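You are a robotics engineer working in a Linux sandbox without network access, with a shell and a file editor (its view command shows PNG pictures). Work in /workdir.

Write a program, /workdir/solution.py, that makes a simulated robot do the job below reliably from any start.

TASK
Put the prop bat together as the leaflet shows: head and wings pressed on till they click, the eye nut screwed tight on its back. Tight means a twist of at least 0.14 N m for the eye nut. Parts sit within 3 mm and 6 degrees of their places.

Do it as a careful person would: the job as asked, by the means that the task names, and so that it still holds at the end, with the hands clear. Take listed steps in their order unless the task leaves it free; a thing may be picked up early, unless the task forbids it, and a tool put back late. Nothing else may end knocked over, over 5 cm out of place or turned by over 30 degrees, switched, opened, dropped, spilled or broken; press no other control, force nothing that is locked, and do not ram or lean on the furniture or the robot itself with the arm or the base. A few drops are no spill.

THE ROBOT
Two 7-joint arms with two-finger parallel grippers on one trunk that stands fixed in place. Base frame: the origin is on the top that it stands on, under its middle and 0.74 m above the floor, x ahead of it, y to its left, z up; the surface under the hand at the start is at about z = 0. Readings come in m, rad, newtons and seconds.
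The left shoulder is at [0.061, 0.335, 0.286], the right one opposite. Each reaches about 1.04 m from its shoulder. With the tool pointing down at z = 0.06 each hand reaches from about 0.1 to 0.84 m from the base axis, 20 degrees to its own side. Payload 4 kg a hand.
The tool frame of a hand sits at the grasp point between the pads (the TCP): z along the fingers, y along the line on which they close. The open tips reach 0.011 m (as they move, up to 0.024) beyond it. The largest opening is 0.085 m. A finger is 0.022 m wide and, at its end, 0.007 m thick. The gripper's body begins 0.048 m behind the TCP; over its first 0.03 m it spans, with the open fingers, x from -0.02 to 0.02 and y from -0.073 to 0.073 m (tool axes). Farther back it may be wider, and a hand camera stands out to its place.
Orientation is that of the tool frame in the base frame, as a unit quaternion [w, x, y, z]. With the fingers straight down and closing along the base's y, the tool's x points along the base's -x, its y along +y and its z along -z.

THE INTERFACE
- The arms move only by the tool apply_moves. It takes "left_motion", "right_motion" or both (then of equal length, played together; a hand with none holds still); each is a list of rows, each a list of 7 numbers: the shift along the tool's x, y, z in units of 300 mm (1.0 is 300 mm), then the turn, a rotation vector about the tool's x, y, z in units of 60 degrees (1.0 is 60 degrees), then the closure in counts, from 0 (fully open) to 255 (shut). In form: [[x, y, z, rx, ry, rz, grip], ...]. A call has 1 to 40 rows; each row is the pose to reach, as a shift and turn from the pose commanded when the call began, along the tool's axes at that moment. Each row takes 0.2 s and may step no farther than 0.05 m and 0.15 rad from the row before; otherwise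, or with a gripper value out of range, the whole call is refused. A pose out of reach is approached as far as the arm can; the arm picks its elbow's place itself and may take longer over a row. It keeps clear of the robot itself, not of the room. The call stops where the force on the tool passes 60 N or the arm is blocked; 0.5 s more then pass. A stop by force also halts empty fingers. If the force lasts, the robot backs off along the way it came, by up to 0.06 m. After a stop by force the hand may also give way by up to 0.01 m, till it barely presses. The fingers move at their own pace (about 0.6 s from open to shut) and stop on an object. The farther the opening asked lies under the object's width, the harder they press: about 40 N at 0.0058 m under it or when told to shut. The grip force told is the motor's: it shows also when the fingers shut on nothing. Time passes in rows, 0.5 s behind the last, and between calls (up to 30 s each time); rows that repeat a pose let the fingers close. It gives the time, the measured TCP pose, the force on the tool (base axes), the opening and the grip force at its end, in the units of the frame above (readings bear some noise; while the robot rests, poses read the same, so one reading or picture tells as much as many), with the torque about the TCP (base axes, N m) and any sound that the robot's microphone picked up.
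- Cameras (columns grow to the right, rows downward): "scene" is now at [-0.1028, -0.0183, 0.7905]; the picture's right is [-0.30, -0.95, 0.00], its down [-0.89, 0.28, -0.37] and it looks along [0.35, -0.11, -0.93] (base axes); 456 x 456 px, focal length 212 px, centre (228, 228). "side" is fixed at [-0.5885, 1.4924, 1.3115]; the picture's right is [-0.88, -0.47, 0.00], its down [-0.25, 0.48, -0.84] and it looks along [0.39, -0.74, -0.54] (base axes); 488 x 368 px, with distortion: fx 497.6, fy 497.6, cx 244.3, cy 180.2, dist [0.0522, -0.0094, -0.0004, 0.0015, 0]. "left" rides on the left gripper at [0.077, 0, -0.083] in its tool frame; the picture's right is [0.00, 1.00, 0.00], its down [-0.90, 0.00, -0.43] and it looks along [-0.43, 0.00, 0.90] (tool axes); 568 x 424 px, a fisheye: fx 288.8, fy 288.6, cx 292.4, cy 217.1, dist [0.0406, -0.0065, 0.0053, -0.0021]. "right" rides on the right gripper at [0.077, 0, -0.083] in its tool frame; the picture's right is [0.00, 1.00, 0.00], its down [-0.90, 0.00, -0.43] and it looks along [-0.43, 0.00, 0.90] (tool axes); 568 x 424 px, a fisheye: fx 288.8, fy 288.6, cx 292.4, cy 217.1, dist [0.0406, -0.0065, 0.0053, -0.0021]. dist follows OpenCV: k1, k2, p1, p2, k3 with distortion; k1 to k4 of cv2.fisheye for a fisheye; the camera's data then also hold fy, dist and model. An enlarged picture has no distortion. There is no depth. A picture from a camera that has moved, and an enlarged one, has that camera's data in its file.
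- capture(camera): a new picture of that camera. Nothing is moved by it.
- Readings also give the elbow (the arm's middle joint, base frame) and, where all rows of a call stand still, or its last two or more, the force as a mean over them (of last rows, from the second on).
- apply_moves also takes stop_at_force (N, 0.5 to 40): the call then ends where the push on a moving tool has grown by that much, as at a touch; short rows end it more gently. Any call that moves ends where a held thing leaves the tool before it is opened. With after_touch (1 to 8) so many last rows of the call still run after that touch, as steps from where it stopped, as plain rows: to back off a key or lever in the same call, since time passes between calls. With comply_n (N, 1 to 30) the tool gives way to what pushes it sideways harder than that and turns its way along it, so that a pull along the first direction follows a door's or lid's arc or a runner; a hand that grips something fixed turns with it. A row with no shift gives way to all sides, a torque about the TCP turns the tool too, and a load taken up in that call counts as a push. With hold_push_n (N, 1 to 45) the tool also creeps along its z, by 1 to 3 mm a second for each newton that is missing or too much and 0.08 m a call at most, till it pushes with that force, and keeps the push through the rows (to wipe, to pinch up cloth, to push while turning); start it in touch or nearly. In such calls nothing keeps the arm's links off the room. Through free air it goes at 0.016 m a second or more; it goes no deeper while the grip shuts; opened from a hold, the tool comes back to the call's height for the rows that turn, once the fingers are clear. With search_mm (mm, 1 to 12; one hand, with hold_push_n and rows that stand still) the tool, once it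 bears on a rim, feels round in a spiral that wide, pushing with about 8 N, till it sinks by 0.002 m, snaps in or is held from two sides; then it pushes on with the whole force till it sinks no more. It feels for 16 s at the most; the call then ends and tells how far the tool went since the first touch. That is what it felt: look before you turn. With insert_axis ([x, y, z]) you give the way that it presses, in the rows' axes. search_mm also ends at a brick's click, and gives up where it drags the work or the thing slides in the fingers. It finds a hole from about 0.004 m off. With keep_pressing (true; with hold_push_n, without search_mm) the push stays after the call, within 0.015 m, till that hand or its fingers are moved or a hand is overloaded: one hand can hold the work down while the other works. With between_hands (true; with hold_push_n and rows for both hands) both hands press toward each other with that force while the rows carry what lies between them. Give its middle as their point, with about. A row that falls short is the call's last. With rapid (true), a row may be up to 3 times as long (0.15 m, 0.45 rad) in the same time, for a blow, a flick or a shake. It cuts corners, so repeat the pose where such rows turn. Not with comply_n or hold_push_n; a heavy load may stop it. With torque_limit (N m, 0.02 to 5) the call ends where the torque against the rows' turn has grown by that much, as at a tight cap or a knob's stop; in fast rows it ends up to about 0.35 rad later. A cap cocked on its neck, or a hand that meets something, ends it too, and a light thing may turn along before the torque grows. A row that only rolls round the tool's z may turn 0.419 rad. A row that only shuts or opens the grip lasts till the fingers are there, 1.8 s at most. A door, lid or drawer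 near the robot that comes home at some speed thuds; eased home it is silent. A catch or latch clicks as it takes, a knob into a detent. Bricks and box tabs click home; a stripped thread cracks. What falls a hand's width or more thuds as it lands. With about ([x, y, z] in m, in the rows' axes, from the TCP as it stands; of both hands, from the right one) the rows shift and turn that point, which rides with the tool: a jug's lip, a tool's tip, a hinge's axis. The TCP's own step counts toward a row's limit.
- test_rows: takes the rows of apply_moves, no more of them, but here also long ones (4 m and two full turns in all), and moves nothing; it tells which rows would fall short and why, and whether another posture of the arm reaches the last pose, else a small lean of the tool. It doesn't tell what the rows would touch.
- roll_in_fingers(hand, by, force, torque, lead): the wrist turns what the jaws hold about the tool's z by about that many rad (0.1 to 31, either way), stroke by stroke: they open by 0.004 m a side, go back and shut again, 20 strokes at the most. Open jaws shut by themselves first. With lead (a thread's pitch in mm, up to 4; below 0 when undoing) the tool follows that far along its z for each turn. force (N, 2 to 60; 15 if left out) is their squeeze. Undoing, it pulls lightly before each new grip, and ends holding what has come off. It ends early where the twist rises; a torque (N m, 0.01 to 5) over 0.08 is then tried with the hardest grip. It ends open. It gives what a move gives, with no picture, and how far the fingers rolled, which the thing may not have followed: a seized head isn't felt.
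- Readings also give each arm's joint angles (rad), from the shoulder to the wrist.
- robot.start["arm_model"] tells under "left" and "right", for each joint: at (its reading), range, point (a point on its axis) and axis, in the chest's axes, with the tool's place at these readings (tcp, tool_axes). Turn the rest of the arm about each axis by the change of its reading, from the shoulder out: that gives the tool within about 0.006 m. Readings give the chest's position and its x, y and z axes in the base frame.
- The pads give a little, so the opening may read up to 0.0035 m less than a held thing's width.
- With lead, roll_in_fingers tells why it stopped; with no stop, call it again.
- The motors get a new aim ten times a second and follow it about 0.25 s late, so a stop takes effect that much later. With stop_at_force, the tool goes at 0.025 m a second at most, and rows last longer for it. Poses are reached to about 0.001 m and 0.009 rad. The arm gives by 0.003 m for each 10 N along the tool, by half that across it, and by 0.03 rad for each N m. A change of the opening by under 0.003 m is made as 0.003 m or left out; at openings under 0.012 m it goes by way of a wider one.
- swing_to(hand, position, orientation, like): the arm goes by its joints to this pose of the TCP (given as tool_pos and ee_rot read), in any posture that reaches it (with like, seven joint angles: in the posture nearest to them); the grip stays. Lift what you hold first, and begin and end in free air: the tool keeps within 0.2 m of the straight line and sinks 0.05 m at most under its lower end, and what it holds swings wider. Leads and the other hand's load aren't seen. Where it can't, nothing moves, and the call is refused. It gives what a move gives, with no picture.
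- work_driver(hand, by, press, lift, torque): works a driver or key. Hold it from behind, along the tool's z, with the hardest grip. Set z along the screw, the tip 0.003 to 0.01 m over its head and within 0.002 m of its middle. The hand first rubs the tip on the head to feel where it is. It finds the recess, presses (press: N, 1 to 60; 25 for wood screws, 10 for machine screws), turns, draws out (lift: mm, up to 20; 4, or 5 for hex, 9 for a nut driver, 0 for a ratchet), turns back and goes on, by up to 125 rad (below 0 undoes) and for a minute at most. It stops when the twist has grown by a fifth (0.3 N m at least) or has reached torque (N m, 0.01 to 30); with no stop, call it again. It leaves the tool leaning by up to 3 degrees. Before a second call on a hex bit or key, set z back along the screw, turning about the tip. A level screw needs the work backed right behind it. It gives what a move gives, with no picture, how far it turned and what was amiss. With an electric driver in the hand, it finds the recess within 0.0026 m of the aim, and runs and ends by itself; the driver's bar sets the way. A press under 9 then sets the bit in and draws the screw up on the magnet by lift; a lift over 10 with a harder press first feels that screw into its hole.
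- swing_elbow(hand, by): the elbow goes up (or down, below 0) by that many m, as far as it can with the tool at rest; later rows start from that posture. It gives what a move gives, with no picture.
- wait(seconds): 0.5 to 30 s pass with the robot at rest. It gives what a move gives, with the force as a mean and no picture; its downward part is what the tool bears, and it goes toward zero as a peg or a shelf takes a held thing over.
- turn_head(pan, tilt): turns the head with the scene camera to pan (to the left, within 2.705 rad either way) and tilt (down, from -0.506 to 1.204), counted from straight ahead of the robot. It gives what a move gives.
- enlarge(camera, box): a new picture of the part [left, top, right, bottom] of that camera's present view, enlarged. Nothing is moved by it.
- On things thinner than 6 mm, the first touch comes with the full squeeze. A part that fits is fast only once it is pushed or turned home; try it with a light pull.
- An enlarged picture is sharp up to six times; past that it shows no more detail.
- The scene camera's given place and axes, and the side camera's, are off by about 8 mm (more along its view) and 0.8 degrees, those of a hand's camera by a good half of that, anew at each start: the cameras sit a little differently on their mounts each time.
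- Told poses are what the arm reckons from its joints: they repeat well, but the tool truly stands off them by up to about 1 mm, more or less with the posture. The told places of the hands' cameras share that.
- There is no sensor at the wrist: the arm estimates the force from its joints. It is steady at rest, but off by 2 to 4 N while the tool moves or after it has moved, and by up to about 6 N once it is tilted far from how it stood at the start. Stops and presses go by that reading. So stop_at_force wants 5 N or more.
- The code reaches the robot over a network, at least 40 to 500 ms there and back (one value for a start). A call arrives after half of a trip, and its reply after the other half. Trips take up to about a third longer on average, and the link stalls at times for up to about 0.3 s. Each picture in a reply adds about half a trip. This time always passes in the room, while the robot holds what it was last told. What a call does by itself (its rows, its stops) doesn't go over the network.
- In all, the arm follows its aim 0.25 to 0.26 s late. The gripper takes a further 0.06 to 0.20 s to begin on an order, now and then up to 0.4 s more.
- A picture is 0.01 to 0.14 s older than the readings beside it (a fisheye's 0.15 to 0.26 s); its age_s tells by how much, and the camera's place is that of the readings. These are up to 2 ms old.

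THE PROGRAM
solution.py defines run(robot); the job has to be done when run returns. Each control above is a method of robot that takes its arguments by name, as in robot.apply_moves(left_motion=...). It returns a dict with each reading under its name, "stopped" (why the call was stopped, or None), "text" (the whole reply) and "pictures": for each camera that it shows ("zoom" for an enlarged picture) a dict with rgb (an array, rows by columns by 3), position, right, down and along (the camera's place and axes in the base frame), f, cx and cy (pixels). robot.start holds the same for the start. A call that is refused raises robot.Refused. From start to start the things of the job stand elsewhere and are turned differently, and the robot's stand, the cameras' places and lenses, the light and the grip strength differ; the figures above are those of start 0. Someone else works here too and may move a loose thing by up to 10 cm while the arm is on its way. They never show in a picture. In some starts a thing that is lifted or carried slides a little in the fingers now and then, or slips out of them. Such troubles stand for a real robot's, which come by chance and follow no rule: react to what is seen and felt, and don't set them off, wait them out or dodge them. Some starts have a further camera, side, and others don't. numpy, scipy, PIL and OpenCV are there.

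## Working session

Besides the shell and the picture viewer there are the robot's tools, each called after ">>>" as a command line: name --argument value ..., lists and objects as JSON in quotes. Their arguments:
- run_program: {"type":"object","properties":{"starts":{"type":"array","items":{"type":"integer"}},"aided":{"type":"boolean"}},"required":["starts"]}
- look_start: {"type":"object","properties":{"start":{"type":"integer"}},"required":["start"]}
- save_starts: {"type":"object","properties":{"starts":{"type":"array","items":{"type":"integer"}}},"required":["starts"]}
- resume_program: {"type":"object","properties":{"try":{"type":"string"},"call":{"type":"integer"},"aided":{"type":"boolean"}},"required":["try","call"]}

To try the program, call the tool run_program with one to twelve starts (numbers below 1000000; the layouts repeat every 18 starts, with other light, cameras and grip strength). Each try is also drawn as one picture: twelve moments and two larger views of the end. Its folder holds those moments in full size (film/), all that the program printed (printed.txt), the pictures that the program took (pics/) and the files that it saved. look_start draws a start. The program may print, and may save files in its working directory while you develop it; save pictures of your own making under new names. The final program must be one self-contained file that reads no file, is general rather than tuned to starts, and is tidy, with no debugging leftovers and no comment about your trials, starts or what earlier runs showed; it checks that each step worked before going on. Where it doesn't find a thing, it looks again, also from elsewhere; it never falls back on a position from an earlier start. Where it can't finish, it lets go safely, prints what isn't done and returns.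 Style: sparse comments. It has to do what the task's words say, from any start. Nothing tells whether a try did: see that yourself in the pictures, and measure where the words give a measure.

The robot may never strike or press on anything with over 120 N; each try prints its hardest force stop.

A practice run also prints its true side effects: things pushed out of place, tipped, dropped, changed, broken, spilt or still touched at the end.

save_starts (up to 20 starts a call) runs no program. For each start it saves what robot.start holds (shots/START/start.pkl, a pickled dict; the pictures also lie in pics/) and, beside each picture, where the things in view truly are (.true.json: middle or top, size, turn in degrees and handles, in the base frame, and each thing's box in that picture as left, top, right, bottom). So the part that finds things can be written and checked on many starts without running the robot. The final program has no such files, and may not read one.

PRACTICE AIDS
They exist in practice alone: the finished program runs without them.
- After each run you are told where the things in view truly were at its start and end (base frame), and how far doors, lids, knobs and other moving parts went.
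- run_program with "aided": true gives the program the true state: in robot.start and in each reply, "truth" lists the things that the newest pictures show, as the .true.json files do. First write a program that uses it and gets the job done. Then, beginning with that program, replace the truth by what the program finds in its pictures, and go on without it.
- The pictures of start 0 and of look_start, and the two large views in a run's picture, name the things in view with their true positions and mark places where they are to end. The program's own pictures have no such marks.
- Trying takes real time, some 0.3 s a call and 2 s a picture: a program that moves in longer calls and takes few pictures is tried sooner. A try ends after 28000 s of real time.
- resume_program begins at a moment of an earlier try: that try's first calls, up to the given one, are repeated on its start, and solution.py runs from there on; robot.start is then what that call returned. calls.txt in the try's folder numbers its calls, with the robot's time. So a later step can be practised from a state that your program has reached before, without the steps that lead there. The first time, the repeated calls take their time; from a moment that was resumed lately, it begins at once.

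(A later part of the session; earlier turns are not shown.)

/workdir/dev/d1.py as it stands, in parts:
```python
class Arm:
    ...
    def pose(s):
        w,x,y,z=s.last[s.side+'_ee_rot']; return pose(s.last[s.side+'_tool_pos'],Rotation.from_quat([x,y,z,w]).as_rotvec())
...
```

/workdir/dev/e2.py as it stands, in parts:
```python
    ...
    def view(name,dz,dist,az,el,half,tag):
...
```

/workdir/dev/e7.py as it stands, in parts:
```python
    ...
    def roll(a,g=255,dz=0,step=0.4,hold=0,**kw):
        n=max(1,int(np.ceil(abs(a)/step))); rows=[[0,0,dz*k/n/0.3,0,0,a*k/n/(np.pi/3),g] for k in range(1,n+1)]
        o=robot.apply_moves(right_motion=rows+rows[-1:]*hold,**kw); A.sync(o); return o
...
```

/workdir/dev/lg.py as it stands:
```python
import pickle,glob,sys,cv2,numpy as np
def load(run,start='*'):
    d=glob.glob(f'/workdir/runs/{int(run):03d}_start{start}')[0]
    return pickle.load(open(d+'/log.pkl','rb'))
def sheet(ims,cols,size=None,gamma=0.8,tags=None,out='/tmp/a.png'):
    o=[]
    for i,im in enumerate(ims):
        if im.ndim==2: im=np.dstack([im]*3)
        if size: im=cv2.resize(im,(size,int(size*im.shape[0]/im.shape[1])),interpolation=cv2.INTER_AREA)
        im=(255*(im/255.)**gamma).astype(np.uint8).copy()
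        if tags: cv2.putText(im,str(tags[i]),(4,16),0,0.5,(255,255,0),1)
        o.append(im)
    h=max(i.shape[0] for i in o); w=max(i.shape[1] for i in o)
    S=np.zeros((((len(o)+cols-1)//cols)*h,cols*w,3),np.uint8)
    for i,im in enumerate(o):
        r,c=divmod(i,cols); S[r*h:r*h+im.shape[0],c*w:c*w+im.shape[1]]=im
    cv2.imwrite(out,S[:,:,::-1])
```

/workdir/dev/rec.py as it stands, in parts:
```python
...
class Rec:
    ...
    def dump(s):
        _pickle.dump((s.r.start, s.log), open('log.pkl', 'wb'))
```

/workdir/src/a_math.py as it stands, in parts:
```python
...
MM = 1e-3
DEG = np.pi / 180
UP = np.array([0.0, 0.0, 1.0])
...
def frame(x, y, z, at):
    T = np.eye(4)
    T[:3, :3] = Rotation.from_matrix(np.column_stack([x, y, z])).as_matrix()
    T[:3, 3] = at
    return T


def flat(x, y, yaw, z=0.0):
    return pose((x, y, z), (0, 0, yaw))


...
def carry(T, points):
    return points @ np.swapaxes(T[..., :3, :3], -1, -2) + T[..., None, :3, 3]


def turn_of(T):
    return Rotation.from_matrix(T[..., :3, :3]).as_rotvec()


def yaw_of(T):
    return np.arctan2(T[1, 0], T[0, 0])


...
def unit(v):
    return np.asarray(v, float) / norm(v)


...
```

View /tmp/a.png

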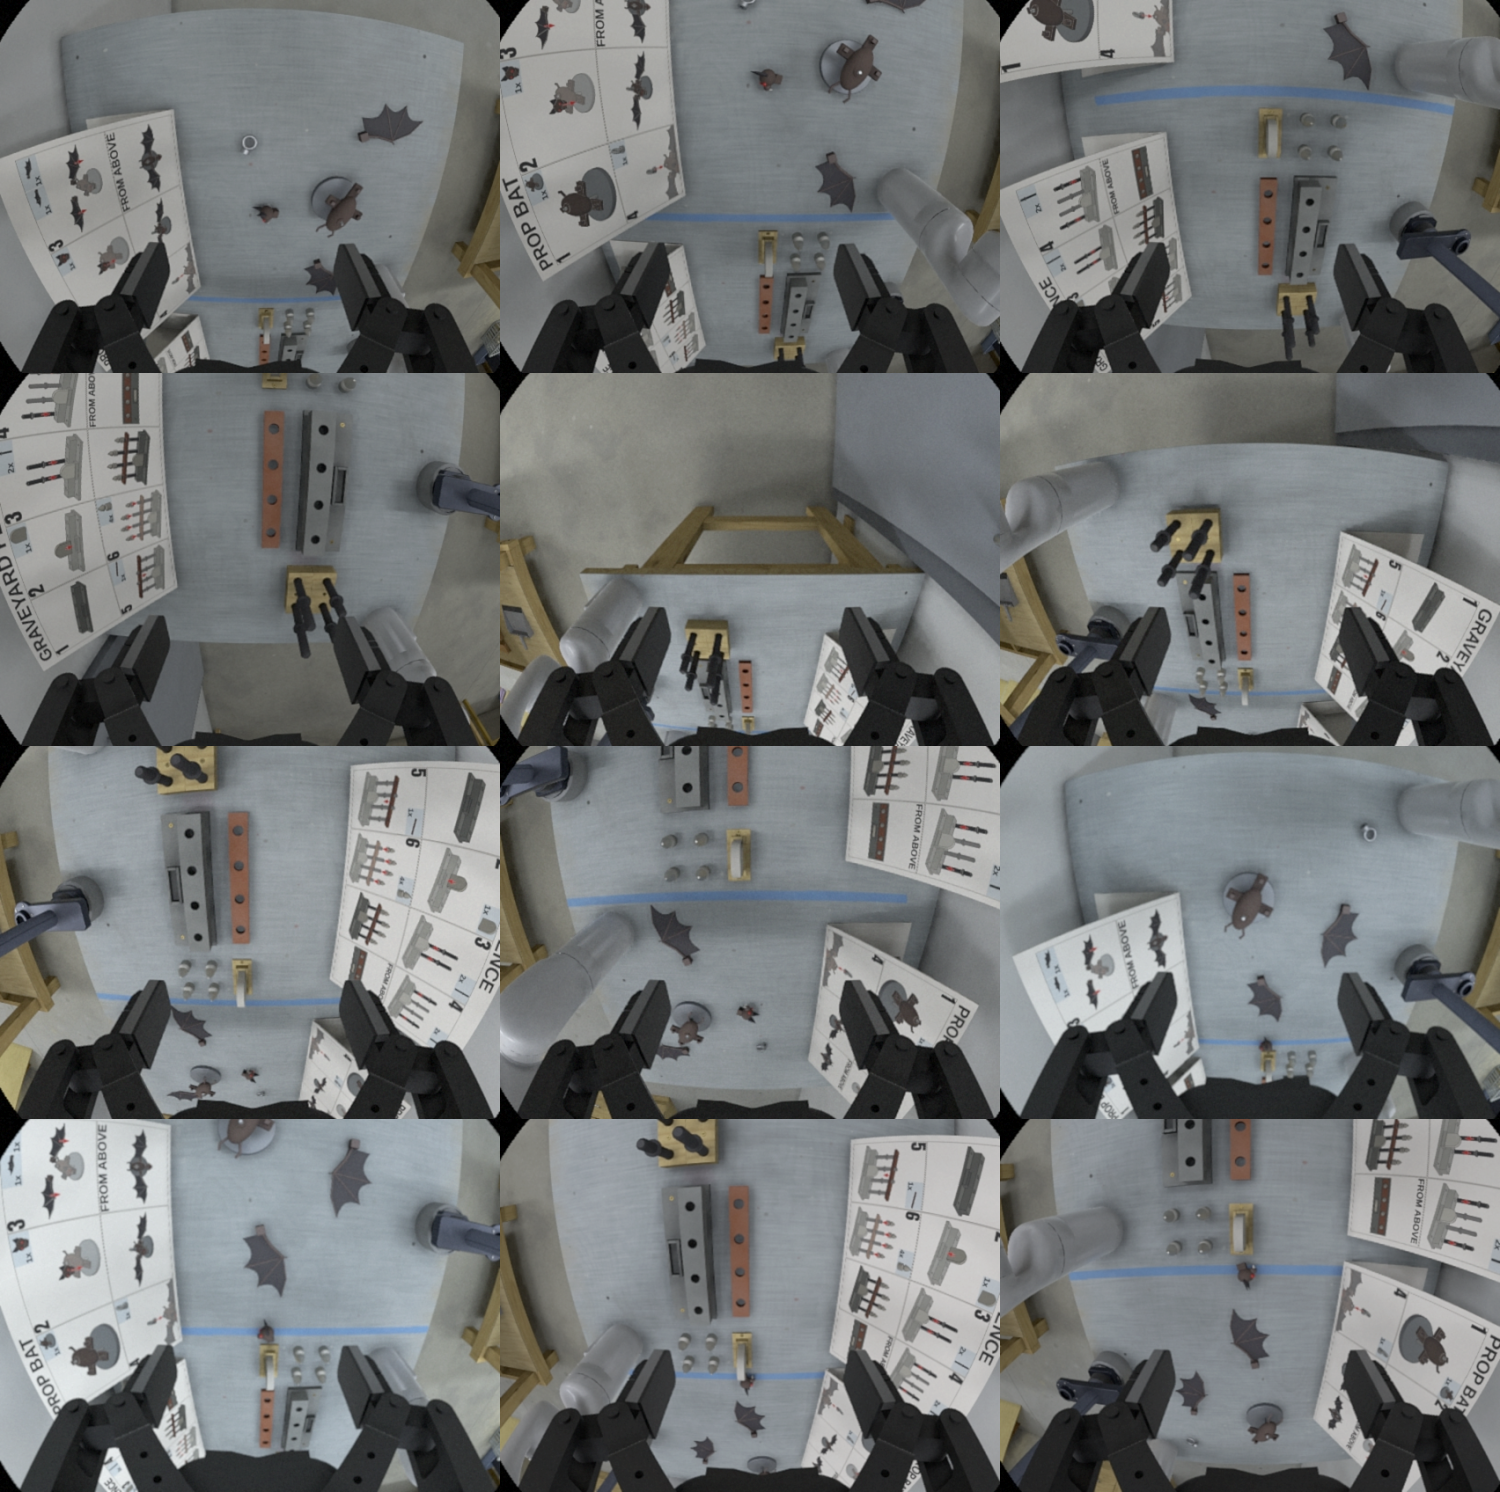

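```bash
cd /workdir && cat > src/b_shapes.py <<'EOF'


# ---------------------------------------------------------------- shapes (mm)

def box(x, y, z):
    return np.array([[a, b, c] for a in x for b in y for c in z], float)


def ball(centre, radii, n=20):
    u, v = np.meshgrid(np.arange(n) * 2 * np.pi / n, np.linspace(-1, 1, n // 2 + 1)[1:-1] * np.pi / 2)
    points = np.c_[(np.cos(u) * np.cos(v)).ravel(), (np.sin(u) * np.cos(v)).ravel(), np.sin(v).ravel()]
    return centre + np.vstack([points, UP, -UP]) * radii


def rod(a, b, radius, n=12):
    axis = unit(np.subtract(b, a))
    u = unit(np.cross(axis, UP if abs(axis[2]) < 0.9 else [0, 1, 0]))
    t = np.arange(n) * 2 * np.pi / n
    rim = radius * (np.outer(np.cos(t), u) + np.outer(np.sin(t), np.cross(axis, u)))
    return np.vstack([a + rim, b + rim])


def mirrored(hulls):
    return [h * [1, -1, 1] for h in hulls]


class Shape:
    """A union of convex hulls; the outline of `extra` ones is not looked for in pictures."""

    def __init__(self, hulls, extra=(), dark=True):
        self.dark = dark
        self.hulls = [h * MM for h in [*hulls, *extra]]
        self.points = np.vstack(self.hulls)
        self.middle = (self.points.min(0) + self.points.max(0)) / 2
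        self.radius = norm(self.points - self.middle, axis=1).max()
        ends, faces = [], []
        for points in self.hulls[:len(hulls)]:
            hull = ConvexHull(points)
            normal = hull.equations[:, :3]
            for j in range(3):
                other = hull.neighbors[:, j]
                keep = (other > np.arange(len(other))) & ((normal * normal[other]).sum(1) < 0.99999)
                ends.append(points[hull.simplices[keep][:, [(j + 1) % 3, (j + 2) % 3]]])
                faces.append(np.stack([normal[keep], normal[other[keep]]], 1))
        self.ends, self.faces = np.vstack(ends), np.vstack(faces)


def body_hulls():
    side = [box((4.7, 11.1), (27.8, 34.1), (53, 66.7)),
            rod((-32, 7, 55.3), (-49.8, 16.9, 54), 2), rod((-49.8, 16.9, 54), (-59.7, 14, 50), 2)]
    return [ball((-4, 0, 58), (38.6, 19.7, 17.7), 28), box((20, 57.3), (-8.8, 8.8), (46, 51.2)),
            box((-0.6, 16.6), (-39.3, 39.3), (51.8, 57.2)), box((45.7, 52), (-3.1, 3.1), (47, 60.6)),
            rod((-12, 0, 65), (-12, 0, 76.8), 7.9, 24), rod((-12, 0, 70), (-12, 0, 82.7), 2.8, 16),
            *side, *mirrored(side)]


def head_hulls():
    side = [np.vstack([ball((-1.2, 10.1, 33.5), (3.6, 7.9, 6.8), 8), ball((-1.2, 15.4, 49.2), 0.4, 6)]),
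            ball((13.2, 7.4, 27), 3, 10)]
    return [box((-7.7, 7.7), (-7.7, 7.7), (0, 11.1)), ball((1.9, 0, 22.3), (14.9, 16, 13), 24),
            ball((15.8, 0, 18.6), (8, 7.5, 6), 16), *side, *mirrored(side)]


def wing_hulls():
    def skin(*corners):
        return np.array([[x, y, z] for x, y in corners for z in (0, 2.1)])

    edge = [(-33.8, 8.3), (-25.8, 28.5), (-25.4, 39.5), (-29.9, 49.1), (-43.7, 61.3), (-28.2, 70.9), (-22, 80.7),
            (-24.4, 93.3), (-28.9, 103.8), (-10.1, 103.5), (-1.6, 107.3), (4.4, 114.4), (11.4, 135), (28.5, 99.2)]
    root, elbow, wrist = (2.2, 8), (8.9, 29.7), (29.1, 60.1)
    ribs = [(wrist, (37.1, 59.4)), (wrist, (-44.3, 61.1)), (wrist, (-28.8, 104.1)), (wrist, (26.8, 99.9)),
            ((26.8, 99.9), (10.3, 134.5))]
    hulls = [box((-7.7, 7.7), (-7.7, 7.7), (0, 15.3)), skin(edge[0], root, elbow), skin(edge[0], wrist, elbow),
             rod((*root, 2.8), (*elbow, 2.8), 4.4), rod((*elbow, 2.8), (*wrist, 2.8), 4.4)]
    hulls += [skin(wrist, a, b) for a, b in zip(edge, edge[1:])]
    return hulls + [rod((*a, 1.5), (*b, 1.5), 1.7, 8) for a, b in ribs]


def nut_hulls():
    def section(angle):
        t = np.arange(12) * np.pi / 6
        r = 11.4 + 3 * np.cos(t)
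        return np.c_[r * np.cos(angle), 3 * np.sin(t), 21.5 + r * np.sin(angle)]

    ring = [np.vstack([section(a), section(a + np.pi / 9)]) for a in np.arange(18) * np.pi / 9]
    return [rod((0, 0, 0), (0, 0, 7.6), 8.5, 24), *ring]


def tip_reach(gap):
    """How far the finger tips stand beyond the TCP at this opening."""
    return np.sqrt(0.0575 ** 2 - (gap / 2 - 0.0057) ** 2) - 0.0332


FP = dict(t=0.0, h=0.0, w=11.0, th=7.5, c=2.0, L=37.5)


def fingers(gap):
    h, t = gap / 2 / MM + FP['h'], tip_reach(gap) / MM + FP['t']
    w, c = FP['w'], FP['c']
    pad = np.vstack([box((-w, w), (h, h + FP['th']), (t - FP['L'], t - c)), box((c - w, w - c), (h, h + FP['th']), (t,))])
    links = [np.vstack([box((-8, 8), (h + 6, h + 13), (t - 5,)), box((-8, 8), (h + 6, h + 17), (t - 40,))]),
             np.vstack([box((-20, 20), (h + 0.5, h + 15), (t - 58,)), box((-14, 14), (h + 1, h + 33), (t - 39, t - 56)),
                        box((-20, 20), (6, 68), (-76,))])]
    palm = np.vstack([box((-20, 20), (-33, 33), (-60,)), rod((0, 0, -72), (0, 0, -90), 38)])
    return Shape([pad, *mirrored([pad])], [*links, *mirrored(links), palm])
EOF
cat > src/c_vision.py <<'EOF'


# ---------------------------------------------------------------- pictures

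class Picture:
    def __init__(self, data, camera=None):
        self.data = data
        self.camera = frame(*(data[k] for k in ('right', 'down', 'along', 'position'))) if camera is None else camera
        self.size = data['rgb'].shape[:2]
        self.log = np.log(cv2.GaussianBlur(data['rgb'].astype(np.float32), (0, 0), 1.0) + 12)
        self.hidden = np.zeros(self.size, bool)

    def project(self, points):
        d = self.data
        p = carry(inv(self.camera), points)
        xy = p[..., :2] / np.maximum(p[..., 2:], 1e-3)
        if d.get('model') == 'fisheye':
            r = norm(xy, axis=-1, keepdims=True) + 1e-12
            t = np.arctan(r)
            xy = xy / r * t * np.polyval([*d['dist'][::-1], 1], t * t)
        return xy * [d['f'], d.get('fy', d['f'])] + [d['cx'] - 0.5, d['cy'] - 0.5]

    def per_metre(self, point):
        return self.data['f'] / carry(inv(self.camera), point[None])[0, 2]

    def cover(self, hulls, T, grow=0):
        mask = np.zeros(self.size, np.uint8)
        for hull in hulls:
            corners = np.round(self.project(carry(T, hull)).clip(-2e4, 2e4) * 16).astype(np.int32)
            cv2.fillConvexPoly(mask, cv2.convexHull(corners), 1, cv2.LINE_8, 4)
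        return cv2.dilate(mask, np.ones((2 * int(grow) + 1,) * 2, np.uint8)) > 0

    def sample(self, image, uv, outside=0):
        maps = np.ascontiguousarray(uv, np.float32)
        return cv2.remap(image.astype(np.float32), maps, None, cv2.INTER_LINEAR,
                         borderMode=cv2.BORDER_CONSTANT, borderValue=(outside,) * 3)


def outline(picture, shape, T, count=260):
    """Points of the shape's silhouette, their pixels and the outward directions there."""
    eye = carry(inv(T), picture.camera[None, :3, 3])[0]
    facing = np.einsum('ijk,ik->ij', shape.faces, eye - shape.ends[:, 0]) > 0
    rim = facing[:, 0] != facing[:, 1]
    ends, outward = shape.ends[rim], shape.faces[rim].sum(1)
    chord = np.diff(picture.project(carry(T, ends)), axis=1)[:, 0]
    length = norm(chord, axis=1) + 1e-9
    run = np.cumsum(length)
    at = (np.arange(3 * count) + 0.5) * run[-1] / (3 * count)
    k = np.searchsorted(run, at)
    points = ends[k, 1] + ((run[k] - at) / length[k])[:, None] * (ends[k, 0] - ends[k, 1])
    uv = picture.project(carry(T, points))
    normal = chord[k][:, ::-1] * [1, -1] / length[k, None]
    normal *= np.sign(((picture.project(carry(T, points + 1e-4 * outward[k])) - uv) * normal).sum(1))[:, None]
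    keep = picture.sample(picture.cover(shape.hulls, T), (uv + 2 * normal)[None])[0] < 0.5
    return points[keep], uv[keep], normal[keep]


def find_edges(picture, uv, normal, width, dark):
    """Offset and strength of the best edge within `width` pixels along each normal."""
    steps = np.arange(-width - 4, width + 4.01, 0.5)
    profile = picture.sample(picture.log, uv[:, None] + steps[:, None] * normal[:, None], np.nan)
    slope = np.nan_to_num(2 * ndimage.gaussian_filter1d(profile, 2.0, axis=1, order=1))
    light = slope.mean(-1)
    colour = ((slope - light[..., None]) ** 2).sum(-1)
    strength = np.sqrt(light ** 2 + 9 * colour) * (np.where(light > 0, 1, 0.25) if dark else 1)
    peak = (strength >= np.roll(strength, 1, 1)) & (strength >= np.roll(strength, -1, 1)) & (abs(steps) <= width)
    score = strength * peak * np.exp(-0.75 * (steps / width) ** 2)
    k, row = score.argmax(1).clip(1, len(steps) - 2), np.arange(len(uv))
    a, b, c = (strength[row, k + j] for j in (-1, 0, 1))
    return steps[k] + (0.25 * (a - c) / np.minimum(a - 2 * b + c, -1e-9)).clip(-0.5, 0.5), b * (score.max(1) > 0)


def fit(sights, T, doubt, widths=(4, 4, 2.5, 2.5, 1.5, 1, 1, 0.6, 0.6), pivot=None):
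    """Fits the pose T to outlines. `sights` are (picture, shape) pairs; `doubt` says how far T may be off
    along and about the base axes. Gives the pose, the share of the outline that matches and the share in view."""
    pivot = pose(carry(T, sights[0][1].middle[None])[0] if pivot is None else pivot)
    first, state = inv(pivot) @ T, np.zeros(6)
    for width in widths:
        H = np.diag(1 / np.square(doubt))
        g = -H @ state
        matched = seen = total = 0
        for picture, shape in sights:
            points, uv, normal = outline(picture, shape, T)
            total += len(uv)
            free = picture.sample(picture.hidden, uv[None], 1)[0] < 0.5 if len(uv) else []
            if np.sum(free) < 8:
                continue
            points, uv, normal = points[free], uv[free], normal[free]
            scale = picture.per_metre(carry(T, points).mean(0))
            pixels = max(2.5, width * MM * scale)
            offset, strength = find_edges(picture, uv, normal, pixels, shape.dark)
            moved = [pivot @ pose(s[:3], s[3:]) @ first for s in state + 1e-5 * np.eye(6)]
            J = ((picture.project(carry(np.array(moved), points)) - uv) * normal).sum(-1).T / 1e-5
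            weight = np.minimum(strength / 0.03, 1) / (1 + (offset / (0.3 * pixels)) ** 2)
            weight /= 12 * (0.08 * MM * scale + 0.2) ** 2
            H += J.T @ (J * weight[:, None])
            g += J.T @ (weight * offset)
            matched += np.sum((abs(offset) < 0.4 * MM * scale + 0.6) & (strength > 0.02))
            seen += len(uv)
        state += np.linalg.solve(H, g)
        T = pivot @ pose(state[:3], state[3:]) @ first
    return T, matched / max(seen, 1), seen / max(total, 1)
EOF
cat > dev/ns.py <<'EOF'
import sys,glob
sys.path.insert(0,'/workdir/dev')
from lg import *
for _f in sorted(glob.glob('/workdir/src/*.py')): exec(compile(open(_f).read(),_f,'exec'))
np.set_printoptions(precision=2,suppress=True,linewidth=200)
def toolpose(o,side):
    w,x,y,z=o[side+'_ee_rot']; return pose(o[side+'_tool_pos'],Rotation.from_quat([x,y,z,w]).as_rotvec())
def shots(run,start):
    st,L=load(run,start); last=st; out=[]
    for n,kw,o in L:
        if 'left_tool_pos' in o: last=o
        if n in('capture','enlarge'):
            s=kw['camera']; out.append(dict(kind=n,side=s,box=kw.get('box'),data=list(o['pictures'].values())[0],tool=toolpose(last,s),gap=last[s+'_finger_gap'],truth=o.get('truth')))
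    return st,out
MID={'bat head':[5.3,0,24.7],'eye nut':[0,0,18.7],'bat body':[-1.6,0,42],'left bat wing':[-4.3,63.5,7.7],'right bat wing':[-4.3,-63.5,7.7]}
def truepose(t):
    T=flat(0,0,t['yaw']*DEG)@pose(turn=(t['tilt']*DEG,0,0)); T[:3,3]=np.array(t['centre'])-T[:3,:3]@MID[t['name']]*MM; return T
def draw(pic,shape,T,im=None,col=(0,255,0)):
    im=pic.data['rgb'].copy() if im is None else im
    for u in outline(pic,shape,T)[1]:
        x,y=np.round(u).astype(int)
        if 0<=y<im.shape[0] and 0<=x<im.shape[1]: im[y:y+1+(im.shape[0]>450),x:x+1+(im.shape[0]>450)]=col if not pic.hidden[y,x] else (255,0,0)
    return im
RUNS=[(17,18)]+[(18,s) for s in (19,20,21,22,23,24,25,26,27,30,31,32)]
EOF
cat > dev/t1.py <<'EOF'
from ns import *
BODY=Shape(body_hulls())
out={}; ims=[]
for run,s in RUNS:
    st,S=shots(run,s)
    for side in ('right','left'):
        V=[z for z in S if z['side']==side and z['kind']=='enlarge' and z['box'][0]+z['box'][2]==584 and z['box'][1]+z['box'][3]==350]
        F=[z for z in S if z['side']==side and z['kind']=='enlarge' and z['box'][2]-z['box'][0]==120]
        sights=[(Picture(z['data']),fingers(z['gap'])) for z in F]; T0=F[0]['tool']; C=sights[0][0].camera
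        sights=[(Picture(z['data'],inv(z['tool'])@p.camera),sh) for z,(p,sh) in zip(F,sights)]; M=sights[0][0].camera
        T,q,v=fit(sights,np.eye(4),[4*MM]*3+[0.5*DEG]*3,widths=(10,10,6,4,2.5,1.5,1,0.6,0.6,0.4,0.4),pivot=M[:3,3])
        X=inv(M)@inv(T)@M
        line=f'{s} {side:5s} q {q:.2f} fingers {X[:3,3]/MM} {turn_of(X)/DEG}'
        if len(ims)<6: ims+=[draw(p,sh,T) for p,sh in sights]
        if len(V)>=3:
            P=[Picture(z['data']) for z in V]; he=np.r_[X[:3,3],turn_of(X)]; TB=truepose([t for t in V[0]['truth'] if t['name']=='bat body'][0]); TB[2,3]=0
            obs=[]
            for z,p in zip(V,P):
                c=p.camera; p.camera=c@X; p.hidden=p.cover(fingers(z['gap']).hulls,z['tool'],3)
                Ti,qi,vi=fit([(p,BODY)],TB,[0.01,0.01,0.01,0.01,0.01,0.1]); obs.append((c,inv(p.camera)@Ti,qi))
            from scipy.optimize import least_squares
            def res(x):
                Xx=pose(x[:3],x[3:6]); B=flat(*x[6:9])
                return np.concatenate([(carry(c@Xx@o,np.array([[0,0,0.058],[0.04,0,0.058]]))-carry(B,np.array([[0,0,0.058],[0.04,0,0.058]]))).ravel()*np.array([1,1,0.5]*2)/0.0005 for c,o,_ in obs]+[x[3:6]/(1*DEG)])
            r=least_squares(res,np.r_[he,TB[:2,3],yaw_of(TB)],x_scale=1e-3); x=r.x; Xm=pose(x[:3],x[3:6])
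            e=lambda p:(carry(M@X@inv(Xm)@inv(M),np.array([p]))[0]-p)/MM
            line+=f' | views {len(V)} q {np.mean([o[2] for o in obs]):.2f} {x[:3]/MM} {x[3:6]/DEG} rms {np.sqrt(np.mean(r.fun**2))*0.5:.2f} err@tip {e([0,0,0.03])} @15cm {e([0,0,0.18])}'
            out[s,side]=Xm
        print(line)
pickle.dump(out,open('dev/he.pkl','wb'))
sheet(ims,3,500)
EOF
time python3 dev/t1.py
```

```text
18 right q 0.85 fingers [1.42 5.62 0.19] [ 1.32 -0.18 -0.21] | views 5 q 0.85 [2.6  8.03 2.13] [ 1.34 -0.49  0.63] rms 0.74 err@tip [ 2.93 -0.25 -0.74] @15cm [ 2.88 -0.44 -0.74]
18 left  q 0.85 fingers [-0.13  0.38  1.77] [ 1.15 -0.61  0.06] | views 3 q 0.99 [-1.58 -1.34  3.72] [ 0.21 -0.53 -0.1 ] rms 0.07 err@tip [ 1.08  1.23 -1.26] @15cm [ 3.55  1.25 -1.28]
19 right q 0.87 fingers [-0.44  6.52  8.45] [ 1.21 -0.07  0.16] | views 5 q 0.86 [ 1.37  8.61 11.25] [ 1.12 -0.28  0.  ] rms 0.71 err@tip [ 3.26 -1.41 -1.52] @15cm [ 3.5  -0.76 -1.53]
19 left  q 0.85 fingers [-0.24  1.9   2.07] [ 1.61 -0.44 -0.24] | views 3 q 0.77 [-3.82  5.4   4.95] [1.88 0.2  0.03] rms 0.37 err@tip [ 3.88  2.22 -1.37] @15cm [ 3.19  0.4  -1.39]
20 right q 0.89 fingers [ 4.12 -4.13 -1.22] [ 0.85 -0.25  0.19]
20 left  q 0.86 fingers [1.19 4.07 1.4 ] [ 1.01 -0.2   0.55] | views 3 q 0.98 [1.91 1.79 2.18] [ 0.23 -0.15  0.17] rms 0.14 err@tip [-0.17 -0.97 -0.65] @15cm [ 1.88 -0.64 -0.67]
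21 right q 0.87 fingers [-1.75  0.68 -6.59] [ 0.89 -0.01 -0.13] | views 5 q 0.98 [-0.04 -0.14 -5.61] [ 0.28 -0.19  0.04] rms 0.18 err@tip [ 0.94 -1.19 -0.4 ] @15cm [ 2.53 -0.94 -0.41]
21 left  q 0.86 fingers [3.48 5.03 4.32] [ 0.74  0.04 -0.15] | views 3 q 0.79 [ 0.34 14.1   2.66] [1.79 0.37 0.82] rms 1.94 err@tip [5.35 2.52 4.24] @15cm [2.59 0.68 4.2 ]
22 right q 0.47 fingers [1.83 2.   0.61] [-0.6  -1.13  1.73] | views 5 q 0.98 [-2.11  4.84 -6.99] [-0.71  0.06 -0.12] rms 0.19 err@tip [-0.46  0.49  8.23] @15cm [-0.14 -0.19  8.23]
22 left  q 0.84 fingers [ 1.18  0.69 -0.18] [ 0.76  0.13 -0.11]
23 right q 0.85 fingers [ 0.08  1.03 -2.01] [0.54 0.23 0.18] | views 5 q 0.86 [-0.88  3.91 -1.92] [0.66 0.48 2.04] rms 1.29 err@tip [2.38 0.94 1.  ] @15cm [ 2.03 -1.71  0.97]
23 left  q 0.85 fingers [ 4.83 -0.43  2.89] [ 0.74  0.03 -0.04]
24 right q 0.79 fingers [ 1.51 -4.82 -2.68] [ 0.22  0.27 -0.24] | views 5 q 0.98 [ 1.78 -4.66 -1.82] [0.18 0.34 0.02] rms 0.18 err@tip [ 0.6  -0.3  -0.64] @15cm [ 0.71 -0.75 -0.65]
24 left  q 0.85 fingers [ 1.8   1.52 -0.29] [ 0.22  0.05 -0.02]
25 right q 0.88 fingers [ 1.3   3.85 -0.96] [ 0.93  0.57 -0.3 ] | views 5 q 0.64 [ 2.88 11.01  2.32] [ 2.08 -0.    0.14] rms 0.48 err@tip [ 5.54 -0.16 -1.2 ] @15cm [ 2.54  0.74 -1.23]
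25 left  q 0.87 fingers [-0.82  0.71 -9.59] [1.04 0.59 0.14] | views 3 q 0.78 [ 1.12  8.42 -8.79] [2.33 0.39 0.2 ] rms 0.37 err@tip [ 4.51 -1.43  0.93] @15cm [ 1.13 -1.03  0.89]
26 right q 0.82 fingers [-1.94  4.12 -8.5 ] [ 0.35 -0.26 -0.22]
26 left  q 0.86 fingers [-1.94 -4.71  7.33] [ 0.7   0.29 -0.12] | views 3 q 0.52 [-6.24  0.59  9.77] [ 1.41  1.19 -0.33] rms 0.48 err@tip [ 4.5   2.27 -0.75] @15cm [ 2.66  0.38 -0.77]
27 right q 0.88 fingers [ 2.56  1.38 11.19] [ 1.27  0.02 -0.37] | views 5 q 0.72 [ 3.07  7.9  12.54] [ 2.21 -0.19  0.06] rms 0.76 err@tip [4.72 0.07 0.5 ] @15cm [2.26 0.13 0.48]
27 left  q 0.85 fingers [-0.18 -5.22 -5.14] [0.98 0.22 0.47] | views 3 q 0.99 [-1.34 -5.17 -3.17] [0.36 0.62 0.11] rms 0.11 err@tip [ 2.13  0.04 -0.87] @15cm [ 3.78 -0.49 -0.88]
30 right q 0.88 fingers [ 3.52 -0.05 -0.56] [ 1.2  -0.28 -0.51] | views 5 q 0.71 [4.03 8.26 3.55] [ 2.39 -0.39 -0.12] rms 0.66 err@tip [ 6.91 -0.13 -1.57] @15cm [ 3.8  -0.28 -1.6 ]
30 left  q 0.83 fingers [-2.33  7.18 10.77] [ 1.16 -0.13  0.15] | views 3 q 0.77 [-4.55 13.73 12.84] [ 2.03  0.67 -0.08] rms 0.38 err@tip [5.15 0.47 0.07] @15cm [ 2.88 -1.18  0.04]
31 right q 0.82 fingers [ 0.32  4.44 -7.46] [ 0.54 -0.15 -0.15] | views 5 q 0.99 [-0.    2.65 -6.84] [ 0.01 -0.08  0.05] rms 0.13 err@tip [-0.24  0.21 -0.62] @15cm [ 1.14 -0.18 -0.62]
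31 left  q 0.84 fingers [-0.99  2.01 -1.89] [ 0.82 -0.02  0.1 ] | views 3 q 0.73 [-6.28 13.23 -2.08] [2.26 1.08 0.48] rms 1.39 err@tip [7.02 2.71 3.45] @15cm [ 3.24 -0.31  3.37]
32 right q 0.84 fingers [ 2.66  3.92 -3.46] [ 1.5   0.32 -0.28] | views 5 q 0.77 [ 6.13  8.72 -2.81] [ 1.85 -0.34 -0.05] rms 0.90 err@tip [ 3.83 -1.81  1.1 ] @15cm [ 2.92 -0.48  1.09]
32 left  q 0.85 fingers [ 1.13 -1.63 11.41] [ 0.71  0.23 -0.43]
real	0m9.327s
user	0m9.304s
sys	0m0.256s
```

View /tmp/a.png

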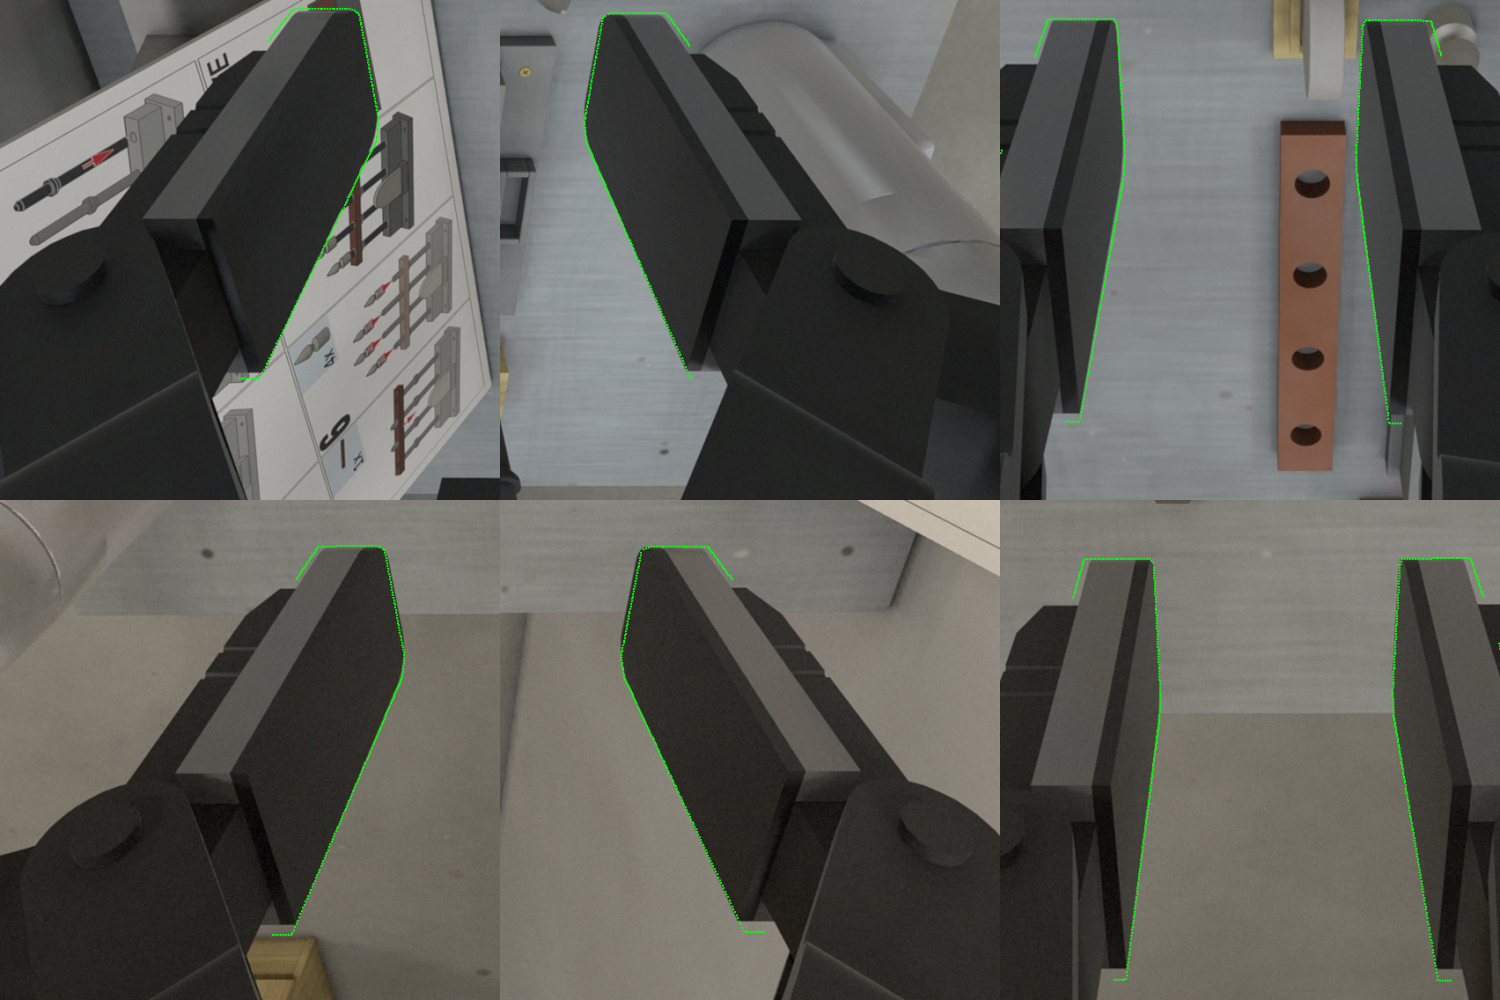

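```bash
cd /workdir && python3 - <<'EOF'
s=open('src/b_shapes.py').read()
s=s.replace("""    pad = np.vstack([box((-w, w), (h, h + FP['th']), (t - FP['L'], t - c)), box((c - w, w - c), (h, h + FP['th']), (t,))])
""","""    y = (h, h + FP['th'])
    pad = np.vstack([box((-w, w), y, (t - FP['L'], t - c)), box((0.29 * c - w, w - 0.29 * c), y, (t - 0.29 * c,)), box((c - w, w - c), y, (t,))])
""").replace("th=7.5, c=2.0, L=37.5","th=6.8, c=2.0, L=36.5")
open('src/b_shapes.py','w').write(s)
EOF
cat > dev/t2.py <<'EOF'
from ns import *
from scipy.optimize import least_squares
BODY=Shape(body_hulls())
HE={}; data={}
for run,s in RUNS:
    st,S=shots(run,s)
    for side in ('right','left'):
        V=[z for z in S if z['side']==side and z['kind']=='enlarge' and z['box'][0]+z['box'][2]==584 and z['box'][1]+z['box'][3]==350]
        F=[z for z in S if z['side']==side and z['kind']=='enlarge' and z['box'][2]-z['box'][0]==120]
        for z in F: z['pic']=Picture(z['data']); z['M']=inv(z['tool'])@z['pic'].camera; z['pic'].camera=z['M']
        M=F[0]['M']
        T,q,v=fit([(z['pic'],fingers(z['gap'])) for z in F],np.eye(4),[5*MM]*3+[0.3*DEG]*3,widths=(14,14,10,6,4,2.5,1.5,1,0.6,0.6,0.4,0.4),pivot=M[:3,3])
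        X=inv(M)@inv(T)@M; data[s,side]=(F,X,q)
        if len(V)>=3:
            P=[Picture(z['data']) for z in V]; C=[p.camera for p in P]; TB=truepose([t for t in V[0]['truth'] if t['name']=='bat body'][0]); TB[2,3]=0; Xm=X
            for rep in range(3):
                obs=[]
                for z,p,c in zip(V,P,C):
                    p.camera=c@Xm; p.hidden=p.cover(fingers(z['gap']).hulls,z['tool'],3)
                    Ti,qi,vi=fit([(p,BODY)],TB,[0.01,0.01,0.004,0.002,0.002,0.1],widths=(10,8,6,4,4,2.5,1.5,1,0.6,0.6)); obs.append((c,inv(p.camera)@Ti,qi))
                K=np.array([[-0.03,0,0.058],[0.03,0,0.058]])
                def res(x):
                    return np.concatenate([(carry(c@pose(x[:3],x[3:6])@o,K)-carry(flat(*x[6:9]),K)).ravel()*np.array([1,1,0.5]*2)/0.0005*(qi>0.9) for c,o,qi in obs]+[x[3:6]/(0.5*DEG),x[:3]/0.01])
                r=least_squares(res,np.r_[Xm[:3,3],turn_of(Xm),TB[:2,3],yaw_of(TB)],x_scale=1e-3); x=r.x; Xm=pose(x[:3],x[3:6]); TB=flat(*x[6:9])
            if min(o[2] for o in obs)>0.9: HE[s,side]=(Xm,len(V))
            print(s,side,len(V),np.array([o[2] for o in obs]),x[:3]/MM,x[3:6]/DEG,f'rms {np.sqrt(np.mean(r.fun[:-6]**2))*0.5:.2f}')
pickle.dump((HE,data),open('dev/he.pkl','wb'))
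EOF
time python3 dev/t2.py
```

```text
18 right 5 [0.98 0.99 0.98 0.98 0.98] [2.16 2.63 2.19] [ 0.09 -0.3  -0.03] rms 0.12
18 left 3 [0.98 0.98 0.98] [-1.96 -1.59  3.79] [ 0.16 -0.46 -0.08] rms 0.06
19 right 5 [0.99 0.98 0.99 0.99 0.99] [ 0.68  3.88 10.75] [-0.08 -0.1  -0.01] rms 0.20
19 left 3 [0.99 0.99 0.99] [-1.2  -2.47  3.94] [-0.09 -0.45 -0.06] rms 0.17
20 left 3 [0.97 0.99 0.98] [1.87 1.62 2.19] [ 0.2  -0.11 -0.01] rms 0.13
21 right 5 [0.98 0.99 0.98 0.99 0.98] [-0.06 -0.35 -5.57] [ 0.24 -0.17 -0.05] rms 0.20
21 left 3 [0.99 0.98 0.98] [2.04 3.95 6.05] [-0.29  0.08  0.01] rms 0.05
22 right 5 [0.98 0.99 0.99 0.98 0.99] [-2.09  5.28 -6.99] [-0.62  0.03  0.  ] rms 0.18
23 right 5 [0.96 0.99 0.99 0.98 0.98] [ 0.94 -0.8  -0.19] [-0.3   0.34  0.04] rms 0.14
24 right 5 [0.98 0.99 0.99 0.98 0.98] [ 1.87 -4.48 -1.92] [0.2  0.31 0.05] rms 0.15
25 right 5 [0.98 0.99 0.98 0.98 0.99] [1.76 1.9  1.83] [-0.19  0.24  0.01] rms 0.17
25 left 3 [0.98 0.98 0.98] [ 1.63 -3.25 -9.3 ] [-0.36  0.3   0.03] rms 0.14
26 left 3 [0.98 0.98 0.98] [-0.2  -5.59  9.69] [-0.25  0.09  0.01] rms 0.13
27 right 5 [0.98 0.99 0.98 0.97 0.99] [ 2.13 -1.71 13.35] [-0.08  0.06  0.  ] rms 0.16
27 left 3 [0.98 0.99 0.99] [-0.96 -5.28 -3.22] [0.33 0.54 0.08] rms 0.10
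30 right 5 [0.98 0.99 0.99 0.98 0.98] [ 3.96 -1.49  2.1 ] [-0.07 -0.41 -0.05] rms 0.22
30 left 3 [0.99 0.98 0.98] [-1.6   4.22 11.91] [-0.37 -0.1  -0.01] rms 0.15
31 right 5 [0.99 0.97 0.98 0.98 0.99] [-0.05  2.58 -6.75] [ 0.01 -0.06  0.01] rms 0.14
31 left 3 [0.99 0.99 0.98] [-2.51  1.55 -0.34] [-0.28  0.22  0.03] rms 0.06
32 right 5 [1.   0.98 0.98 0.99 0.99] [ 4.34  1.69 -2.09] [0.28 0.08 0.01] rms 0.11
real	0m22.338s
user	0m21.398s
sys	0m1.361s
```

```bash
cd /workdir && cat > dev/t3.py <<'EOF'
from ns import *
HE,data=pickle.load(open('dev/he.pkl','rb'))
PAR=dict(t0=0,t1=0,h0=0,h1=0,w=11,th=6.8,c=2,L=36.5,x=0,y=0,sl=0)
def mk(p,z):
    k='0' if z['gap']>0.06 else '1'
    FP.update(t=p['t'+k],h=p['h'+k],w=p['w'],th=p['th'],c=p['c'],L=p['L']); return fingers(z['gap'])
keys=[k for k in PAR if k not in('sl',)]
for it,w in enumerate((2.5,2,1.5,1,1,0.6,0.6,0.4,0.4,0.3)):
    A=np.eye(len(keys))*1e-2; B=np.zeros(len(keys)); rr=[]
    for key,(Xm,nv) in HE.items():
        Js=[];rs=[];ws=[];Jc=[]
        for z in data[key][0]:
            pic=z['pic']; pic.camera=z['M']@Xm; sh=mk(PAR,z); T=pose((PAR['x']*MM,PAR['y']*MM,0))
            pts,uv,n=outline(pic,sh,T); ok=pic.sample(pic.hidden,uv[None],1)[0]<0.5; pts,uv,n=pts[ok],uv[ok],n[ok]; sc=pic.per_metre(pts.mean(0))*MM
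            d,st=find_edges(pic,uv,n,w*sc,True); J=[]
            from scipy.spatial import cKDTree
            for k in keys:
                p2=dict(PAR); p2[k]+=0.05; _,uv2,n2=outline(pic,mk(p2,z),pose((p2['x']*MM,p2['y']*MM,0)),900); i=cKDTree(uv2).query(uv)[1]
                J.append(np.clip(((uv2[i]-uv)*n2[i]).sum(1)/0.05/sc,-2,2))
            Js.append(np.array(J).T); rs.append(d/sc); ws.append(np.minimum(st/0.03,1)/(1+(d/sc/(0.3*w))**2))
            Jc.append(np.array([((pic.project(carry(T,pts)+1e-4*e)-uv)*n).sum(1)/sc*10 for e in np.eye(3)]).T)
        J=np.vstack(Js); r=np.concatenate(rs); W=np.concatenate(ws); Jc=np.vstack(Jc)
        K=np.linalg.solve(Jc.T@(Jc*W[:,None])+np.eye(3)*(3 if w<1.5 else 1e5),(Jc*W[:,None]).T); r2=r-Jc@(K@r); J2=J-Jc@(K@J)
        A+=(J*W[:,None]).T@J2; B+=(J*W[:,None]).T@r2; rr.append(np.median(abs(r2)))
    x=np.linalg.solve(A,B)
    for k,v in zip(keys,x): PAR[k]+=v
    print(w,np.mean(rr).round(3),{k:round(float(v),2) for k,v in PAR.items()})
ims=[]
for key in list(HE)[:2]:
    ims+=[draw(z['pic'],mk(PAR,z),pose((PAR['x']*MM,PAR['y']*MM,0))) for z in data[key][0]]
print([z['gap'] for z in data[key][0]])
sheet(ims,3,500)
EOF
time python3 dev/t3.py
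```

```text
2.5 0.844 {'t0': 2.84, 't1': 3.33, 'h0': 1.01, 'h1': 0.4, 'w': 11.22, 'th': 6.83, 'c': 3.06, 'L': 37.66, 'x': -2.02, 'y': 0.09, 'sl': 0.0}
2 0.781 {'t0': 4.37, 't1': 5.1, 'h0': 1.54, 'h1': 0.61, 'w': 11.4, 'th': 6.79, 'c': 3.77, 'L': 38.22, 'x': -3.03, 'y': 0.15, 'sl': 0.0}
1.5 0.689 {'t0': 5.03, 't1': 5.85, 'h0': 1.73, 'h1': 0.71, 'w': 11.51, 'th': 6.73, 'c': 4.12, 'L': 38.46, 'x': -3.43, 'y': 0.18, 'sl': 0.0}
1 0.313 {'t0': 4.79, 't1': 5.55, 'h0': 1.6, 'h1': 0.68, 'w': 11.48, 'th': 6.63, 'c': 4.14, 'L': 38.26, 'x': -3.15, 'y': 0.23, 'sl': 0.0}
1 0.308 {'t0': 4.69, 't1': 5.37, 'h0': 1.5, 'h1': 0.67, 'w': 11.48, 'th': 6.54, 'c': 4.27, 'L': 38.12, 'x': -2.95, 'y': 0.29, 'sl': 0.0}
0.6 0.216 {'t0': 4.78, 't1': 5.44, 'h0': 1.56, 'h1': 0.69, 'w': 11.48, 'th': 6.53, 'c': 4.22, 'L': 38.11, 'x': -3.0, 'y': 0.3, 'sl': 0.0}
0.6 0.213 {'t0': 4.78, 't1': 5.43, 'h0': 1.58, 'h1': 0.69, 'w': 11.47, 'th': 6.51, 'c': 4.19, 'L': 38.08, 'x': -2.98, 'y': 0.31, 'sl': 0.0}
0.4 0.168 {'t0': 4.76, 't1': 5.42, 'h0': 1.57, 'h1': 0.69, 'w': 11.44, 'th': 6.49, 'c': 4.13, 'L': 38.09, 'x': -2.95, 'y': 0.31, 'sl': 0.0}
0.4 0.17 {'t0': 4.73, 't1': 5.4, 'h0': 1.55, 'h1': 0.68, 'w': 11.41, 'th': 6.48, 'c': 4.08, 'L': 38.09, 'x': -2.91, 'y': 0.31, 'sl': 0.0}
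0.3 0.152 {'t0': 4.75, 't1': 5.44, 'h0': 1.56, 'h1': 0.69, 'w': 11.41, 'th': 6.46, 'c': 4.07, 'L': 38.11, 'x': -2.91, 'y': 0.31, 'sl': 0.0}
[0.0852, 0.0852, 0.028]
real	0m18.047s
user	0m17.917s
sys	0m0.324s
```

```bash
cd /workdir && sed -i "s/^PAR=.*/PAR=dict(t0=1.3,t1=1.4,h0=0,h1=0.1,w=11,th=6.3,c=3,L=36.8,x=0,y=0,sl=0)/; s/not in('sl',)/not in('sl','h0','y')/; s/(2.5,2,1.5,1,1,0.6,0.6,0.4,0.4,0.3)/(1.5,1.5,1,1,0.6,0.6,0.4,0.4,0.3)/; s/np.eye(3)\*(3 if w<1.5 else 1e5)/np.eye(3)*0.5/" dev/t3.py && python3 - <<'EOF'
s=open('/workdir/dev/t3.py').read()
s=s.replace("A+=(J*W[:,None]).T@J2","SH[key]=SH.get(key,0)+K@r; A+=(J*W[:,None]).T@J2")
s=s.replace("pic.camera=z['M']@Xm;","pic.camera=pose(-SH.get(key,np.zeros(3))*MM)@z['M']@Xm;").replace("keys=[k for","SH={}\nkeys=[k for")
s=s.replace("ims=[]","print(np.mean(list(SH.values()),0),np.std(list(SH.values()),0)); ims=[]")
open('/workdir/dev/t3.py','w').write(s)
EOF
python3 dev/t3.py
```

```text
1.5 0.347 {'t0': 1.57, 't1': 1.75, 'h0': 0.0, 'h1': 0.13, 'w': 10.96, 'th': 6.32, 'c': 4.01, 'L': 37.05, 'x': -0.11, 'y': 0.0, 'sl': 0.0}
1.5 0.175 {'t0': 1.76, 't1': 1.89, 'h0': 0.0, 'h1': 0.05, 'w': 10.89, 'th': 6.52, 'c': 4.47, 'L': 37.28, 'x': -0.08, 'y': 0.0, 'sl': 0.0}
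1 0.112 {'t0': 1.84, 't1': 1.89, 'h0': 0.0, 'h1': 0.03, 'w': 10.87, 'th': 6.59, 'c': 4.5, 'L': 37.32, 'x': -0.09, 'y': 0.0, 'sl': 0.0}
1 0.099 {'t0': 1.82, 't1': 1.84, 'h0': 0.0, 'h1': 0.01, 'w': 10.86, 'th': 6.62, 'c': 4.48, 'L': 37.31, 'x': -0.11, 'y': 0.0, 'sl': 0.0}
0.6 0.086 {'t0': 1.81, 't1': 1.83, 'h0': 0.0, 'h1': 0.01, 'w': 10.85, 'th': 6.63, 'c': 4.46, 'L': 37.32, 'x': -0.11, 'y': 0.0, 'sl': 0.0}
0.6 0.086 {'t0': 1.84, 't1': 1.86, 'h0': 0.0, 'h1': 0.01, 'w': 10.84, 'th': 6.64, 'c': 4.44, 'L': 37.34, 'x': -0.12, 'y': 0.0, 'sl': 0.0}
0.4 0.081 {'t0': 1.84, 't1': 1.84, 'h0': 0.0, 'h1': 0.01, 'w': 10.84, 'th': 6.64, 'c': 4.43, 'L': 37.34, 'x': -0.13, 'y': 0.0, 'sl': 0.0}
0.4 0.079 {'t0': 1.85, 't1': 1.85, 'h0': 0.0, 'h1': 0.01, 'w': 10.84, 'th': 6.64, 'c': 4.42, 'L': 37.34, 'x': -0.13, 'y': 0.0, 'sl': 0.0}
0.3 0.074 {'t0': 1.86, 't1': 1.84, 'h0': 0.0, 'h1': 0.01, 'w': 10.85, 'th': 6.63, 'c': 4.42, 'L': 37.33, 'x': -0.13, 'y': 0.0, 'sl': 0.0}
[-0.26  0.17  0.06] [0.79 0.88 0.67]
[0.0852, 0.0852, 0.028]
```

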